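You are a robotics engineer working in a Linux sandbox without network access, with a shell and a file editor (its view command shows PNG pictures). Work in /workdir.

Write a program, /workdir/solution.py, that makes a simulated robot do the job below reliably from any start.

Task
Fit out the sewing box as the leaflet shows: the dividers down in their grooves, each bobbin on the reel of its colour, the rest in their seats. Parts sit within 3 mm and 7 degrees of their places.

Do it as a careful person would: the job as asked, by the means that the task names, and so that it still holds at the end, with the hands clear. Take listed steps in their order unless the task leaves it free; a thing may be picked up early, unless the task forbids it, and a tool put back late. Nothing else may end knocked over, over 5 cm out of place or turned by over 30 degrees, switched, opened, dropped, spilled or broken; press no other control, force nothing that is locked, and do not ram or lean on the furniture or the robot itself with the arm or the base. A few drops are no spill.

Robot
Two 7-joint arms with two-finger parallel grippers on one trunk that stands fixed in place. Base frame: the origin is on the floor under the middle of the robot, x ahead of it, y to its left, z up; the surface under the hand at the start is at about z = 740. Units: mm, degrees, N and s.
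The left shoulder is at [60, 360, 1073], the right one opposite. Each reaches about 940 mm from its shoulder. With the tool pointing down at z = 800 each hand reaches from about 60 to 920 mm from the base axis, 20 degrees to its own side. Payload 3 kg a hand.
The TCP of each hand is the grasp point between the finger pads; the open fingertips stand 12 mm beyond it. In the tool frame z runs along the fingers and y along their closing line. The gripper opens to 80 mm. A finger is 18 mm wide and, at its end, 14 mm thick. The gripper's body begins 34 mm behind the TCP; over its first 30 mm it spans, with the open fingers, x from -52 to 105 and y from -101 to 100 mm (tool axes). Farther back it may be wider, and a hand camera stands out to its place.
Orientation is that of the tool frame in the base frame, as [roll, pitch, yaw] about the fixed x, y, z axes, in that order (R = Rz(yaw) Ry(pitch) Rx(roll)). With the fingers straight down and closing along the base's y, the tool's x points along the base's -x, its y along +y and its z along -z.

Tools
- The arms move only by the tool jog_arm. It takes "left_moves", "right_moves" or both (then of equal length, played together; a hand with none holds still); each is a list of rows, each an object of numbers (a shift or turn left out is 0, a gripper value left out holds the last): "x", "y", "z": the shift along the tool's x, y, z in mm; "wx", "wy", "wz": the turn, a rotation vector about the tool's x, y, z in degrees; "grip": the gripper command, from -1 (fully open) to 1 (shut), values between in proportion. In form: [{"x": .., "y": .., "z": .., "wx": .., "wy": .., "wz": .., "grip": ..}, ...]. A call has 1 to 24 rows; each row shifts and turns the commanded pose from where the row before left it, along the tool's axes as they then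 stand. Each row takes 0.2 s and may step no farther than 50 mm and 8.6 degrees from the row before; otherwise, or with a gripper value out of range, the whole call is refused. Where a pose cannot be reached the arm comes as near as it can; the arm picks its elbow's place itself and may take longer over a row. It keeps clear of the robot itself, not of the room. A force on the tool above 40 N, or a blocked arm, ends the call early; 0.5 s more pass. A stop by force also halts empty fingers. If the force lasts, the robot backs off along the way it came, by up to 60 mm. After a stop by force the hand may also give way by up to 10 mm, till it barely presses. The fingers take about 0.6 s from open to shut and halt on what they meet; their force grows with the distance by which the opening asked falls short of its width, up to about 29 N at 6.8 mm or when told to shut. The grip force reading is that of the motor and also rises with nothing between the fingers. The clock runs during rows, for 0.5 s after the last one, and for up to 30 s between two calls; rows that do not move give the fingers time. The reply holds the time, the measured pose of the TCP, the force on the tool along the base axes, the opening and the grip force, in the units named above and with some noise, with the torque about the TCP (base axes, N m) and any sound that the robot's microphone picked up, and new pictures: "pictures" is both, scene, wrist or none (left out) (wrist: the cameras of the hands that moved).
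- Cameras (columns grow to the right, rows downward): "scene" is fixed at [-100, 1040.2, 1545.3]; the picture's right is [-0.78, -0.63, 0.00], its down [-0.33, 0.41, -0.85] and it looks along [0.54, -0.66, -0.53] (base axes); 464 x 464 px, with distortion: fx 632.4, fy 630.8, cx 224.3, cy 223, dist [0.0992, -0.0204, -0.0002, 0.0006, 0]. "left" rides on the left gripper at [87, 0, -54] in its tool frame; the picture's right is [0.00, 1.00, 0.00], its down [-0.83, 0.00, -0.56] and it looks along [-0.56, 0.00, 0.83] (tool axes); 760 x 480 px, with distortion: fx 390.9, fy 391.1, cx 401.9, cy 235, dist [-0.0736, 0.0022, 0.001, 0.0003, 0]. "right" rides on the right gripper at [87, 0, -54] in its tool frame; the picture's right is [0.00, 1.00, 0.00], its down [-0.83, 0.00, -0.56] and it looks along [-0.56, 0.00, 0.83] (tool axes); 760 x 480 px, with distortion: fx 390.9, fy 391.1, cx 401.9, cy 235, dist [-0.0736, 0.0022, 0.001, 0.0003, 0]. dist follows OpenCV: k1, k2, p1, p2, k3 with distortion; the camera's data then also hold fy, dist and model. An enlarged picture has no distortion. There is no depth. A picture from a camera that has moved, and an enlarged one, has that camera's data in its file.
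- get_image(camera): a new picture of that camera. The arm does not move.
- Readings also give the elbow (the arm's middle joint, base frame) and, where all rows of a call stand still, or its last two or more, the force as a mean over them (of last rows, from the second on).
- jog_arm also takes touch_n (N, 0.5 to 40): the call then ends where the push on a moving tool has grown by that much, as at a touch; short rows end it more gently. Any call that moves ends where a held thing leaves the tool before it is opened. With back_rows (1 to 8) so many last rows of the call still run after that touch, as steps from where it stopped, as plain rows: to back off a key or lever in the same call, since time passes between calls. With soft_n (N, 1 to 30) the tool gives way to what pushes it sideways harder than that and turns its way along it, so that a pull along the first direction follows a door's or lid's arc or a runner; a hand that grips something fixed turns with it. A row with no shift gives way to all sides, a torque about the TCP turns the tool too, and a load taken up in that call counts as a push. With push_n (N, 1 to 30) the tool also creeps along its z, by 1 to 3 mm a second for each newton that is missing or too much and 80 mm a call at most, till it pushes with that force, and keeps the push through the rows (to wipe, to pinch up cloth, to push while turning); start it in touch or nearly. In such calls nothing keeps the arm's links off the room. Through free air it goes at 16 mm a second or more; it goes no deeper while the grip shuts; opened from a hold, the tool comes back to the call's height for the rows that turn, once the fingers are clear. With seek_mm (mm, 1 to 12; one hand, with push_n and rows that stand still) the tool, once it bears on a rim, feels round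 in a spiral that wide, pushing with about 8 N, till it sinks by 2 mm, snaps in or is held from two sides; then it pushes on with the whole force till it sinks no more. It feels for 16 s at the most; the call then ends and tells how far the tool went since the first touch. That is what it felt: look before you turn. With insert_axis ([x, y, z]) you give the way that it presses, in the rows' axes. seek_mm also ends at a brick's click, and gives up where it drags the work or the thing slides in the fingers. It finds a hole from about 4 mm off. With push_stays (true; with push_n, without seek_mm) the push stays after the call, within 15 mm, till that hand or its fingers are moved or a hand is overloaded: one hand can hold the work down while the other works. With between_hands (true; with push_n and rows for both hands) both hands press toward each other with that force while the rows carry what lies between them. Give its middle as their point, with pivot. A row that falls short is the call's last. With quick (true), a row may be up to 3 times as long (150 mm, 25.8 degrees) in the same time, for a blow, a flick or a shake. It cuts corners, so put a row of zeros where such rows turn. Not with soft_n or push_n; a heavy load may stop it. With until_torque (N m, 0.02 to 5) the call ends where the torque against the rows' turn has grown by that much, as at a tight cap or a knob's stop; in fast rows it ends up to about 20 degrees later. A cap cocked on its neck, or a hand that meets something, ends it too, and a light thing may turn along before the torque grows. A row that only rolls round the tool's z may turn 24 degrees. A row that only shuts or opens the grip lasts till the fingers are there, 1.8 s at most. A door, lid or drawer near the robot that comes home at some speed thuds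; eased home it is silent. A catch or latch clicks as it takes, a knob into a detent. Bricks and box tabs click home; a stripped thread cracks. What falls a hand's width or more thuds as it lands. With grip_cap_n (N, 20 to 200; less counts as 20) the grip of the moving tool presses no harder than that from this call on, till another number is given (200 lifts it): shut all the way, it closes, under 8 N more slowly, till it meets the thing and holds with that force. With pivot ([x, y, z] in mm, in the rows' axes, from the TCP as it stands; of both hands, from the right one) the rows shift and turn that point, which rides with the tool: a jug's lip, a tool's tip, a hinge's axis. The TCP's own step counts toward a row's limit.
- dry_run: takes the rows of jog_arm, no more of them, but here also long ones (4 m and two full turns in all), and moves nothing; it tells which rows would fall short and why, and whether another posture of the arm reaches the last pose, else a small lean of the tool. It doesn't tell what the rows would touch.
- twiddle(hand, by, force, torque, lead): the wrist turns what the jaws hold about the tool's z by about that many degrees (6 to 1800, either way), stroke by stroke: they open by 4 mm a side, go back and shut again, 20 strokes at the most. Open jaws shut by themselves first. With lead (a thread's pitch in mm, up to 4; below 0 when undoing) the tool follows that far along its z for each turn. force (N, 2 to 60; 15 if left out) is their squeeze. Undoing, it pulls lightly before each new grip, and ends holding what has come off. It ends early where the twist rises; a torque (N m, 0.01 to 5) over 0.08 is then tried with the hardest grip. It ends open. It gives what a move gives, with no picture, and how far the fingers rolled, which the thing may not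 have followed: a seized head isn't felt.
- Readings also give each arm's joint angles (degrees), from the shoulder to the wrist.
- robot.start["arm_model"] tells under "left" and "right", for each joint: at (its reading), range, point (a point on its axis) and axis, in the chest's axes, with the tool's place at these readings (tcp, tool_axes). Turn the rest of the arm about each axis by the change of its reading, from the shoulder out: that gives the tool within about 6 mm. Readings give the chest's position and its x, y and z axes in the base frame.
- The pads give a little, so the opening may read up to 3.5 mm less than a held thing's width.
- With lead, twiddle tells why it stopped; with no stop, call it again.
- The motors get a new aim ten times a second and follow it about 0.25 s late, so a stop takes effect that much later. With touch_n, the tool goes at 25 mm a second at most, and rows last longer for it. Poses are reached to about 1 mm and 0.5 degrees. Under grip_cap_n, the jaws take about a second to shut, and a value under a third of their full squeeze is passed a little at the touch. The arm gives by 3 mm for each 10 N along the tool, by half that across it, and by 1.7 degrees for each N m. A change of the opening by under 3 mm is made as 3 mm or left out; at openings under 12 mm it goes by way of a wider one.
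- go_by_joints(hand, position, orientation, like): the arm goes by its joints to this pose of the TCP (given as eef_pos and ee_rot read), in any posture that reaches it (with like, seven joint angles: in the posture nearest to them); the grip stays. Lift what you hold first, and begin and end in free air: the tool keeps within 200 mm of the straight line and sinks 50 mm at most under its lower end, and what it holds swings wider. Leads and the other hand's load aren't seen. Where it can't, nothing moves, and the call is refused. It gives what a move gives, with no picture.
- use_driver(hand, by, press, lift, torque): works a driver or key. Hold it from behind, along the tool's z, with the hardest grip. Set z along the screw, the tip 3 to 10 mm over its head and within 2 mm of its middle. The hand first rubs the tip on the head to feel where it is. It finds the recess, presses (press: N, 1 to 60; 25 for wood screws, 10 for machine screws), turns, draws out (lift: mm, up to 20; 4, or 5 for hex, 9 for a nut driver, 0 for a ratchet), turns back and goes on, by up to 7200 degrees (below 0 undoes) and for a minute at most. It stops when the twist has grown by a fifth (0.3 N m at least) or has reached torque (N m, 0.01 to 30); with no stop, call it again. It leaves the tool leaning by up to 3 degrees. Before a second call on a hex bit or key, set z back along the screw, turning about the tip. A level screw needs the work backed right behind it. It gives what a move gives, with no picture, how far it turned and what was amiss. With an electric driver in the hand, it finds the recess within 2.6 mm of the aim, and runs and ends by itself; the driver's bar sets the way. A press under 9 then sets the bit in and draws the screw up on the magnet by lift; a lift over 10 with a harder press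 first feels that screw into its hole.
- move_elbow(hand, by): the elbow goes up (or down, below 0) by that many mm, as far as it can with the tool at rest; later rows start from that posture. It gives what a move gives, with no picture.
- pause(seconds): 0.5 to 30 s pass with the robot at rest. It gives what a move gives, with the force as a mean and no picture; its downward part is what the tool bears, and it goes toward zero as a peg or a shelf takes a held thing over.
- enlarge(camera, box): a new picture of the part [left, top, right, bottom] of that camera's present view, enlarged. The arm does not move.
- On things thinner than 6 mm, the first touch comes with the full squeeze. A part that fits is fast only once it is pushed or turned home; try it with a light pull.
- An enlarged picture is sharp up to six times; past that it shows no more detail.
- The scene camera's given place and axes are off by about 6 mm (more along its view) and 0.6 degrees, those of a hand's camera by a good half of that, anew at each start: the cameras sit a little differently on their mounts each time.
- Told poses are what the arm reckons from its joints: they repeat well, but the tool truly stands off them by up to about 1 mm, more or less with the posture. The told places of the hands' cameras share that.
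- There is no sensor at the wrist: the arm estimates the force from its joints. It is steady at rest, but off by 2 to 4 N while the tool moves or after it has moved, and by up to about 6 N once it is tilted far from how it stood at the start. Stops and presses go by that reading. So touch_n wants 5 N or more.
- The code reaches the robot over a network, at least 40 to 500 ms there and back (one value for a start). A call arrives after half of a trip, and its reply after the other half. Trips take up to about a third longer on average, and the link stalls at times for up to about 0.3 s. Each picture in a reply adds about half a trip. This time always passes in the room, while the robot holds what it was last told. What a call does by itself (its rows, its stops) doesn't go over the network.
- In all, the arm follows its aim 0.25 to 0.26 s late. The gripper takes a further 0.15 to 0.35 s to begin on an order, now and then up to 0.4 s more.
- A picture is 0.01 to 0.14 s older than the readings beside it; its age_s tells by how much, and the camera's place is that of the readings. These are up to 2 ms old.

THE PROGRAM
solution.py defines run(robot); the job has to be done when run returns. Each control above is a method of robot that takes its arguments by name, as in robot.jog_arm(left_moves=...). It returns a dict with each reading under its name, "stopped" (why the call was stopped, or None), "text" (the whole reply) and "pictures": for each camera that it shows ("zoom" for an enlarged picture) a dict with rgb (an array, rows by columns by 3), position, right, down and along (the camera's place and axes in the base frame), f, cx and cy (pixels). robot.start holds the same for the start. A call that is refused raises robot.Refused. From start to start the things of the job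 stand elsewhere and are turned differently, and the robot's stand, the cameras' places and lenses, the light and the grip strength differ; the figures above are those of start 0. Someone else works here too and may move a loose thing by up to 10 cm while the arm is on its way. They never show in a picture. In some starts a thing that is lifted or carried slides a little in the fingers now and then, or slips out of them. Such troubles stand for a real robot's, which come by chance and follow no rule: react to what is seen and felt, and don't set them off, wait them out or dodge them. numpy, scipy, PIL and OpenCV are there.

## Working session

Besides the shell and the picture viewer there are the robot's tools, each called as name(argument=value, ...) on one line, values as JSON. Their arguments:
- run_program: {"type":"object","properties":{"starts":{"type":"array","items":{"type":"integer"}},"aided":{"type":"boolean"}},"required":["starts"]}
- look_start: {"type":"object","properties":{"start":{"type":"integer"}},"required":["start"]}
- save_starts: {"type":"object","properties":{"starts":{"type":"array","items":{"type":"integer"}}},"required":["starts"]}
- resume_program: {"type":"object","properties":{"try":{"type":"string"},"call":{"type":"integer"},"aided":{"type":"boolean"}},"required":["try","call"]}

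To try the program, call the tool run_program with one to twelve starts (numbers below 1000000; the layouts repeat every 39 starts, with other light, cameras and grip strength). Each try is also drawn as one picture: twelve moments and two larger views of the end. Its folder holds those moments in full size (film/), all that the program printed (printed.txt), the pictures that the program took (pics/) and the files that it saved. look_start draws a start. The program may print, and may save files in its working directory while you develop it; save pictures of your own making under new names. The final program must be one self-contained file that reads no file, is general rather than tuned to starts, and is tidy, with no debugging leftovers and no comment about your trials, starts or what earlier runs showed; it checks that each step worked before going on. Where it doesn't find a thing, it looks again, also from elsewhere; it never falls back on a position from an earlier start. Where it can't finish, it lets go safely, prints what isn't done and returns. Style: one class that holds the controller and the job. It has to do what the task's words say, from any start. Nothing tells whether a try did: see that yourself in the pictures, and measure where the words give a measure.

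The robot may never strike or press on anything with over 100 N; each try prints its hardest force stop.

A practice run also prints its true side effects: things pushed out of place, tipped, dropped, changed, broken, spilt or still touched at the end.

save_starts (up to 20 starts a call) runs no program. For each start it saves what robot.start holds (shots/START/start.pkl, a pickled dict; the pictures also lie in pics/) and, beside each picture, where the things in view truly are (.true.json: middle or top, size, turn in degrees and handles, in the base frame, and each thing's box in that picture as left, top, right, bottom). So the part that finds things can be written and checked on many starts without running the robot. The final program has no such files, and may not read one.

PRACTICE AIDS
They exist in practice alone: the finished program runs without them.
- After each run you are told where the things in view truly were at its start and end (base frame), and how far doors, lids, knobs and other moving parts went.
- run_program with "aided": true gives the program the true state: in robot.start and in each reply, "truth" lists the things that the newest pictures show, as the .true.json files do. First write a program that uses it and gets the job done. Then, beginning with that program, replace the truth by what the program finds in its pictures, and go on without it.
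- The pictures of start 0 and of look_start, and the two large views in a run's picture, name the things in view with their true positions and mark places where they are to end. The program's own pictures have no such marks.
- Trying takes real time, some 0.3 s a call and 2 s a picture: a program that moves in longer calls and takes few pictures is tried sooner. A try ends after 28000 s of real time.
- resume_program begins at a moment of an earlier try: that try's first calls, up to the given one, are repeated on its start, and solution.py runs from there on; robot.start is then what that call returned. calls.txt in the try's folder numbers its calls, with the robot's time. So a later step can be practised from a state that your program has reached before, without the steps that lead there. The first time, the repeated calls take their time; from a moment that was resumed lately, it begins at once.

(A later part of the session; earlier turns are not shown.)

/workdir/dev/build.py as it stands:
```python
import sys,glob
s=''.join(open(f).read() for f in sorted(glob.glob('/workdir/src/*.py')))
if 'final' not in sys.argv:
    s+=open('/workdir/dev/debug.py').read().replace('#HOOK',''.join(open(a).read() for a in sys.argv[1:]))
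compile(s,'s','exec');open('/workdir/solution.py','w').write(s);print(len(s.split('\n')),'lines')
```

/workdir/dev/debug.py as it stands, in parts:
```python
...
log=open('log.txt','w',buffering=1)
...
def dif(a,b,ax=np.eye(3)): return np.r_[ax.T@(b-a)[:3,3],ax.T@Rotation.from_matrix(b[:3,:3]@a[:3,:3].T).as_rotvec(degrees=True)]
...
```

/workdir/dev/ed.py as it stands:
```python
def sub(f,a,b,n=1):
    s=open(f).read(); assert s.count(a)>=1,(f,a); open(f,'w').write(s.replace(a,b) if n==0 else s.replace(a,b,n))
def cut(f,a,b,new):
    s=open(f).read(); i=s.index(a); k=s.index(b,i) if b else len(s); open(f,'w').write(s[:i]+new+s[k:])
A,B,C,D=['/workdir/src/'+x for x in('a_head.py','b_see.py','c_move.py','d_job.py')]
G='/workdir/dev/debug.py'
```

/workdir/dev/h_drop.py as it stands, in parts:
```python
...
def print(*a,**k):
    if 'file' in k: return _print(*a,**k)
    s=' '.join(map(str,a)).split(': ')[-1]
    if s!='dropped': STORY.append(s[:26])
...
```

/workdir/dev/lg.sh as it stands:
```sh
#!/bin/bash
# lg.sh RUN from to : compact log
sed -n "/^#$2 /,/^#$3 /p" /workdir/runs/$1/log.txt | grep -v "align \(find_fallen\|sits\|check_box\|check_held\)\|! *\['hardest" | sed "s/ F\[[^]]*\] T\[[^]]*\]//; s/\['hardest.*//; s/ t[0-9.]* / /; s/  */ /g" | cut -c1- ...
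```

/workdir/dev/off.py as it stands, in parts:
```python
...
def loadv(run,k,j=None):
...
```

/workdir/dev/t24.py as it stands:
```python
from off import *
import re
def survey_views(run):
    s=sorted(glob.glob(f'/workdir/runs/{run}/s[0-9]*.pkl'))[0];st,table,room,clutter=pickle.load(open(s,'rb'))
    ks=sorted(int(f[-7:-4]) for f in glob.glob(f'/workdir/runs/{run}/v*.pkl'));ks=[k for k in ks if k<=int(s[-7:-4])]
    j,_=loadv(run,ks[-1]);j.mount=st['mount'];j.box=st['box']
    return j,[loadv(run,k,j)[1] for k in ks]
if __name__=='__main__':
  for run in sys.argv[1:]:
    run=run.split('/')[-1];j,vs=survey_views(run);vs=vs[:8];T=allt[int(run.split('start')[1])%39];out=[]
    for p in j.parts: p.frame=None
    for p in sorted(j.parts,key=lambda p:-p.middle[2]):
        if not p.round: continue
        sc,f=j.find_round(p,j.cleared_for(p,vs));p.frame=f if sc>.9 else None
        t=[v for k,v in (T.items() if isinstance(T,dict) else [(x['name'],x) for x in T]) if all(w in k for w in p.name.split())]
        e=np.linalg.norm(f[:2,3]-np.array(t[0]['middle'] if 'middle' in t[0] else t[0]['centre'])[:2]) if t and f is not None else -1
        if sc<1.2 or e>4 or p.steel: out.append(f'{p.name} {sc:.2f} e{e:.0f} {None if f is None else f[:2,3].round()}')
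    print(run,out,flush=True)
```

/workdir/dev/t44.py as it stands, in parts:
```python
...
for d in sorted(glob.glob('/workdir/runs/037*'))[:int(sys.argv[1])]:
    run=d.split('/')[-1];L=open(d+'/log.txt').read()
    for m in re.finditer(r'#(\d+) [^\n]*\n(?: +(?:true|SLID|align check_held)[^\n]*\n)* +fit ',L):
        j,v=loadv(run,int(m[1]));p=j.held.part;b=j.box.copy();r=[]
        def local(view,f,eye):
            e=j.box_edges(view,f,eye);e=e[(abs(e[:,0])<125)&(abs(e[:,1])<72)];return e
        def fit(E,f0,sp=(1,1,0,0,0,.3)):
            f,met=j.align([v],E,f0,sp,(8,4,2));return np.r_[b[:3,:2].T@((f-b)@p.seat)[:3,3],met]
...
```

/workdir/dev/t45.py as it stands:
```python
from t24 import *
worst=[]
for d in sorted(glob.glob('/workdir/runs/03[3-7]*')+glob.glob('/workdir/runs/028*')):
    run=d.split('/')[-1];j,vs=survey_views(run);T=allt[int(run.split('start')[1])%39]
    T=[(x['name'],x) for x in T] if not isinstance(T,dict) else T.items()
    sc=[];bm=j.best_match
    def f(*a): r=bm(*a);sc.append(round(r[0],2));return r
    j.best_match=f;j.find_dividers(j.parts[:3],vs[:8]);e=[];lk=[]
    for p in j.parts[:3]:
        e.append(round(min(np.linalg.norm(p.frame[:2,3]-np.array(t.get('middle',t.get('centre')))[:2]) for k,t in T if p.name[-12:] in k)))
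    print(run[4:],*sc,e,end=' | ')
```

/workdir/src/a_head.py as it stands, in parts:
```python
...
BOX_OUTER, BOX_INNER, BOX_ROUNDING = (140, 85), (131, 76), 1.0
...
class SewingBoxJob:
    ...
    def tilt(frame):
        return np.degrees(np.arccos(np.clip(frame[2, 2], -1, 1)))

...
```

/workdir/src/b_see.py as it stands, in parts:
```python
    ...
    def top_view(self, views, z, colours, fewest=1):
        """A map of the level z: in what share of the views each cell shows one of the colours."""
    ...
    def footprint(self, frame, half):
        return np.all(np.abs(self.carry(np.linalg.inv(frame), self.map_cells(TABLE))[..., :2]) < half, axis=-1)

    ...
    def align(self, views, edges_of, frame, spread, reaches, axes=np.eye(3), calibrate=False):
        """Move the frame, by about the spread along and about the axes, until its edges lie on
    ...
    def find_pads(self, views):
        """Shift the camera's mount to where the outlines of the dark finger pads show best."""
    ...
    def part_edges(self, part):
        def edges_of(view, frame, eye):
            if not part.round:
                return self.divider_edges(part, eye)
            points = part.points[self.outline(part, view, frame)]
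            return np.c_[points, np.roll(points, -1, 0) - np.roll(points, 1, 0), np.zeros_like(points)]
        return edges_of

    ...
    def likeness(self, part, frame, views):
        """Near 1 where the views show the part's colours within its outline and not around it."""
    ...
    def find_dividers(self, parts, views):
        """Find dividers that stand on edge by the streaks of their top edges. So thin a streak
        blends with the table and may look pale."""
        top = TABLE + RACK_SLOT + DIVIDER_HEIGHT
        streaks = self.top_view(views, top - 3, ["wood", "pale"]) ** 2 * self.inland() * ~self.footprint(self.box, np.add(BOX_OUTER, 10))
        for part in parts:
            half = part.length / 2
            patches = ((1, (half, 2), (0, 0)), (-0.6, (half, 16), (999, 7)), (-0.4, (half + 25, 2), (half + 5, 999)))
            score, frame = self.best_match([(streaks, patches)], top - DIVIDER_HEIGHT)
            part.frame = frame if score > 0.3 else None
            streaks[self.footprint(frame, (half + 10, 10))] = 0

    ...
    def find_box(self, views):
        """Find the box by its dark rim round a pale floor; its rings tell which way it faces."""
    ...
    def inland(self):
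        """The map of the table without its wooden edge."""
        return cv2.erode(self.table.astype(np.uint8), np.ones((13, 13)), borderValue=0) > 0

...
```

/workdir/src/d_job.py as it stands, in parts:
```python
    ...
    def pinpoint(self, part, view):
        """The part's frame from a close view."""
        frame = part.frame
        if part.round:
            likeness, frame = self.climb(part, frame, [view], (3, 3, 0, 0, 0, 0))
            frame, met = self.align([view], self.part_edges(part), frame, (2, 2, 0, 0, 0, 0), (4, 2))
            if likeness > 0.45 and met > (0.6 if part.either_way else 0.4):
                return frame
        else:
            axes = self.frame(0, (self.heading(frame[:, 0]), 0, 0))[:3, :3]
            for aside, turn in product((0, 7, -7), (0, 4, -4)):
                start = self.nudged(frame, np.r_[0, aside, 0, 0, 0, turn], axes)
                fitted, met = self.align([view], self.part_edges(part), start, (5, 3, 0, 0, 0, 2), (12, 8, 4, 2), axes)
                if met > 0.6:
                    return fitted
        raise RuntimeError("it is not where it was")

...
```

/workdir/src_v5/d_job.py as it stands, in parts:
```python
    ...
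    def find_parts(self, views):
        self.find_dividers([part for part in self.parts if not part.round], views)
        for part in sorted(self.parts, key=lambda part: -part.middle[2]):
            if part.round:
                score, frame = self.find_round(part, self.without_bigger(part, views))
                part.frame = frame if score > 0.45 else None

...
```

```bash
cd /workdir && PYTHONPATH=dev python3 - <<'E'
from ed import *
sub(B,'''        streaks = self.top_view(views, top - 3, ["wood", "pale"]) ** 2 * self.inland() * ~self.footprint(self.box, np.add(BOX_OUTER, 10))''','''        streaks = (self.top_view(views, top - 3, ["wood"]) + 0.6 * self.top_view(views, top - 3, ["pale"])) ** 2
        streaks *= self.inland() & ~self.footprint(self.box, np.add(BOX_OUTER, 10))''')
sub(B,"part.frame = frame if score > 0.3 else None","part.frame = frame if score > 0.45 else None")
E
cd dev; python3 t45.py; cat > t46.py <<'E'
from off import *
import re
out=[]
for d in sorted(glob.glob('/workdir/runs/03[3-7]*')):
    run=d.split('/')[-1];L=open(d+'/log.txt').read()
    for sec in L.split('===== ')[1:4]:
        name=sec.split(' divider')[0]+' divider'
        for m in re.finditer(r'#(\d+) [^\n]*\n(?: +align pinpoint[^\n]*\n)+',sec):
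            j,v=loadv(run,int(m[1]));p=j.P[name]
            try: f=j.pinpoint(p,v)
            except RuntimeError: continue
            met=j.align([v],j.part_edges(p),f,(.1,.1,0,0,0,0),(2,))[1];lk=j.likeness(p,f,[v]);out.append((round(met+lk,2),round(met,2),round(lk,2),run[2:].replace('_start',':'),m[1],name[:3],round(j.tilt(f))))
print();print(len(out),sorted(out)[len(out)//2]);print(*sorted(out)[:12],sep='\n')
E
python3 t46.py | sed 's/np.float64//g'
```

```text
start13 0.88 0.93 0.9 [3, 0, 3] | start14 0.93 0.95 0.93 [3, 3, 4] | start3 0.92 0.88 0.85 [2, 3, 3] | start34 0.92 0.95 0.94 [4, 4, 2] | start35 0.94 0.9 0.85 [3, 1, 3] | start38 0.88 0.91 0.9 [2, 1, 2] | start5 0.91 0.93 0.9 [3, 2, 2] | start8 0.91 0.95 0.95 [1, 2, 3] | start23 0.95 0.96 0.92 [3, 3, 3] | start24 0.93 0.95 0.95 [1, 4, 2] | start25 0.91 0.86 0.84 [1, 1, 2] | start26 0.87 0.95 0.94 [1, 1, 1] | start27 0.87 0.85 0.79 [5, 2, 2] | start28 0.86 0.91 0.89 [1, 1, 2] | start8 0.91 0.96 0.95 [1, 2, 3] | start19 0.86 0.92 0.89 [2, 1, 3] | start29 0.9 0.92 0.85 [4, 4, 1] | start30 0.84 0.9 0.88 [2, 3, 2] | start31 0.81 0.94 0.92 [5, 2, 2] | start32 0.9 0.93 0.92 [1, 1, 1] | start33 0.93 0.96 0.94 [4, 1, 2] | start30 0.85 0.91 0.89 [2, 3, 2] | start122 0.93 0.94 0.9 [3, 0, 0] | start168 0.82 0.9 0.9 [1, 2, 1] | start216 0.9 0.94 0.93 [2, 1, 2] | start256 0.92 0.94 0.93 [6, 1, 3] | start296 0.95 0.96 0.92 [2, 3, 3] | start336 0.88 0.94 0.94 [1, 1, 1] | start376 0.89 0.84 0.78 [3, 3, 2] | start416 0.82 0.88 0.87 [2, 3, 6] | start456 0.9 0.83 0.79 [3, 2, 2] | start496 0.73 0.91 0.88 [1, 3, 2] | start543 0.93 0.92 0.9 [3, 3, 1] | start583 0.88 0.93 0.91 [3, 1, 2] | 
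133 ((1.5), (0.95), (0.55), '7:336', '55', 'sec', 0)
((0.83), (0.6), (0.24), '7:496', '19', 'lon', 0)
((0.98), (0.7), (0.28), '3:25', '165', 'sec', 0)
((1.1), (0.81), (0.29), '3:24', '161', 'sec', 0)
((1.1), (0.89), (0.21), '3:27', '155', 'fir', 0)
((1.13), (0.9), (0.23), '3:26', '67', 'lon', 0)
((1.14), (0.9), (0.25), '3:27', '69', 'lon', 0)
((1.18), (0.9), (0.28), '3:25', '68', 'lon', 0)
((1.19), (0.91), (0.28), '3:27', '238', 'sec', 0)
((1.2), (0.88), (0.32), '3:25', '166', 'sec', 0)
((1.21), (0.9), (0.31), '3:23', '224', 'sec', 0)
((1.21), (0.9), (0.31), '3:24', '163', 'sec', 0)
((1.21), (0.93), (0.28), '3:25', '235', 'sec', 0)
```

```bash
cd /workdir && PYTHONPATH=dev python3 - <<'E'
from ed import *
sub(D,"                if met > 0.6:\n                    return fitted","                if met > 0.65:\n                    return fitted")
E
dev/lg.sh 037_start216 244 323 | grep -v "align\|w79\.\|w80\|true\|fit" | cut -c1-120 | head -50; dev/lg.sh 037_start496 494 503 | grep -v "align\|w79\.\|w80\|true\|fit" | cut -c1-120
```

```text
#244 l n19 p[399.2, 519.9, 1048.9] r[-179.9, 0.2, 180.0] w25.9 
#245 r n13 p[454.1, -277.0, 860.9] r[179.7, 0.2, -168.6] w32.2 
 take needle tube right [ 453.55 -276.41 793. 11.31 -0. 0. ] 32.0
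#246 r n2 p[453.7, -276.5, 837.7] r[-179.7, -0.2, -168.5] w32.2 
#247 r n14 {'touch_n': 8} p[454.0, -276.8, 794.0] r[-179.7, -0.2, -168.6] w32.2 
#248 r n1 p[453.9, -276.5, 794.0] r[179.9, 0.1, -168.5] w16.4 
#249 r n2 p[453.6, -277.0, 837.9] r[179.9, 0.1, -168.6] w0.0 row 2 (right hand): the held thing left the tool; the comma
 ! row 2 (right hand): the held thing left the tool; the comman 
#250 r n1 p[453.6, -277.0, 837.9] r[179.9, 0.1, -168.5] w11.9 
#251 r n4 p[453.1, -277.0, 907.8] r[179.9, 0.1, -168.6] w11.9 
#252 r n12 p[400.5, -420.3, 1049.9] r[179.9, 0.0, -179.7] w11.9 
 take needle tube left [ 500.03 -250.68 754.3 -148.64 0. 0. ] 30
#264 l n24 p[493.5, -186.7, 851.4] r[180.0, 0.2, 44.0] w30.1 
#265 l n6 p[499.2, -251.2, 798.5] r[-179.9, 0.0, 31.4] w30.1 
#266 l n14 {'touch_n': 8} p[499.7, -250.7, 754.0] r[-179.9, 0.0, 31.4] w30.1 
#267 l n1 p[499.7, -250.7, 754.1] r[-179.9, 0.1, 31.4] w16.4 
#268 l n3 p[499.1, -250.6, 799.1] r[-179.9, 0.0, 31.4] w16.4 
 set_down
#269 l n9 p[479.6, -219.7, 903.3] r[-179.9, 0.0, 31.4] w16.4 
#270 l n13 p[479.8, -220.2, 903.6] r[179.9, -24.5, 31.2] w16.4 
 set_down
#271 l n10 p[520.6, -119.6, 904.6] r[179.9, -0.4, 31.4] w16.4 
#272 l n13 p[520.5, -119.0, 819.1] r[-179.8, -72.0, 31.3] w16.4 
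#273 l n23 {'touch_n': 7} p[520.2, -119.9, 794.0] r[-179.8, -72.0, 31.3] w16.4 row 21 (left hand): touch 
#274 l n1 p[520.2, -119.9, 793.9] r[-179.8, -72.0, 31.3] w23.4 
#275 l n14 p[520.0, -119.5, 904.1] r[179.9, 0.1, 31.3] w23.4 
#276 l n24 p[399.5, 520.2, 1048.8] r[179.9, 0.1, 179.9] w23.4 
#277 l n2 p[399.6, 520.1, 1048.8] r[179.9, 0.1, 179.9] w23.4 
#278 l n1 p[399.4, 520.4, 1050.1] r[179.9, 0.1, 179.9] w23.4 
 by joints left [-25.5, -29.2, 0.2, 150.9, 0.3, 58.4, -25.6]
#279 l n0 {'hand': 'left', 'position': (400, 520, 1050), 'orientation': (180, 0, 180), 'like': [4.6, 8.6, 5.6, 113.7, -1
 take needle tube right [549.7 -93.76 756.37 221.38 -20. 0. ] 31.6
#290 r n24 p[549.5, -92.6, 801.7] r[179.8, 19.9, 41.3] w31.1 
#291 r n1 p[549.6, -94.4, 801.2] r[179.8, 19.9, 41.2] w31.1 
#292 r n14 {'touch_n': 8} p[549.5, -94.3, 756.6] r[179.8, 19.9, 41.2] w31.1 
#293 r n1 p[549.5, -94.3, 756.5] r[179.8, 19.9, 41.2] w0.0 
#294 r n1 p[549.5, -94.3, 756.5] r[179.8, 19.9, 41.2] w11.9 
#295 r n4 p[549.6, -94.6, 826.5] r[179.9, 19.9, 41.3] w11.9 
#296 r n24 p[436.3, -341.7, 997.3] r[179.8, 4.8, -126.7] w11.9 
#297 r n11 p[400.6, -419.9, 1050.0] r[-179.9, 0.0, -179.7] w11.9 
 take needle tube right [ 648.09 -100.92 756.53 151.37 -20. 0. ] 30
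#308 r n17 p[648.3, -101.5, 801.8] r[179.9, 19.9, -28.9] w30.1 
#309 r n14 {'touch_n': 8} p[648.0, -100.5, 756.2] r[179.9, 19.9, -28.9] w30.1 
#310 r n1 p[648.0, -100.5, 756.3] r[179.9, 19.9, -28.4] w16.1 
#311 r n3 p[647.6, -101.1, 801.1] r[179.9, 19.9, -28.4] w16.1 
 set_down
#312 r n24 p[629.4, -63.7, 888.8] r[-179.8, 6.1, 174.5] w16.1 
#313 r n13 p[621.8, -47.8, 902.8] r[179.9, 0.0, 106.6] w16.1 
#314 r n13 p[621.7, -47.2, 818.0] r[179.6, -70.3, 106.6] w16.1 
#315 r n23 {'touch_n': 7} p[622.3, -47.2, 792.9] r[179.7, -70.2, 106.5] w16.1 row 20 (right hand): touch 
#497 r n16 p[620.3, -100.0, 861.6] r[-179.9, 0.2, -156.4] w31.6 
 take needle tube right [620.04 -99.9 793. 23.81 -0. 0. ] 32.0
#498 r n2 p[620.3, -100.2, 837.7] r[-179.9, 0.2, -156.4] w31.6 
#499 r n14 {'touch_n': 8} p[619.9, -99.9, 793.6] r[-179.9, 0.2, -156.4] w31.6 
#500 r n1 p[619.9, -99.9, 793.8] r[-179.9, 0.2, -156.4] w16.7 
#501 r n2 p[620.0, -100.5, 838.8] r[-179.9, -0.1, -155.9] w0.0 row 2 (right hand): the held thing left the tool; the com
 ! row 2 (right hand): the held thing left the tool; the comman 
#502 r n1 p[620.0, -100.5, 838.8] r[-179.9, -0.1, -155.9] w12.0 
#503 r n4 p[620.2, -100.5, 908.6] r[-179.9, -0.1, -155.9] w12.0 
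```

```bash
cd /workdir/dev && cat > t47.py <<'E'
from t24 import *
for d in sorted(glob.glob('/workdir/runs/037*')):
    run=d.split('/')[-1];j,vs=survey_views(run);old=dict(j.mount);b0=j.box.copy();j.mount=dict(j.told_mount)
    for p in j.parts: p.done=False
    j.box=j.find_box(vs[:8]);o=[]
    for close in (vs[8:11],vs[11:14]):
        h=close[0].hand;j.find_pads(close);j.box,met=j.align(close,j.box_edges,j.box,(10,10,0.3,0,0,3),(12,8,5,3,2),calibrate=True);d6=dif(old[h],j.mount[h]);o+=[round(met,2),np.abs(d6[:3]).max().round(2),np.abs(d6[3:]).max().round(2)]
    print(run[9:],*o,dif(b0,j.box)[[0,1,2,5]])
E
python3 t47.py; cd ..; python3 dev/build.py; python3 -c "print([39*(16+i)+s for i,s in enumerate((0,1,2,3,4,6,7,9,10,11,13,14))])"
```

```text
122 0.87 0.11 0.06 0.9 0.03 0.02 [0.01 0.02 0.06 0.03]
168 0.92 0.03 0.01 0.92 0.02 0.01 [-0.03  0.01  0.01  0.01]
216 0.94 0.03 0.02 0.93 0.05 0.03 [0.04 0.05 0.03 0.01]
256 0.92 0.05 0.02 0.93 0.03 0.01 [-0.04 -0.01  0.02  0.  ]
296 0.9 0.08 0.04 0.92 0.03 0.01 [-0.02  0.04  0.03  0.01]
336 0.91 0.01 0.01 0.92 0.02 0.01 [-0.02  0.06 -0.02  0.01]
376 0.91 0.04 0.02 0.94 0.05 0.02 [0.01 0.04 0.05 0.03]
416 0.92 0.02 0.01 0.92 0.04 0.01 [-0.07 -0.01  0.04 -0.01]
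456 0.91 0.04 0.01 0.93 0.02 0.01 [-0.02  0.04 -0.    0.03]
496 0.89 0.02 0.01 0.91 0.02 0.01 [ 0.   -0.01 -0.01  0.02]
543 0.91 0.06 0.03 0.91 0.04 0.02 [-0.03  0.    0.    0.03]
583 0.92 0.04 0.01 0.92 0.05 0.03 [0.01 0.08 0.06 0.03]
1661 lines
[624, 664, 704, 744, 784, 825, 865, 906, 946, 986, 1027, 1067]
```

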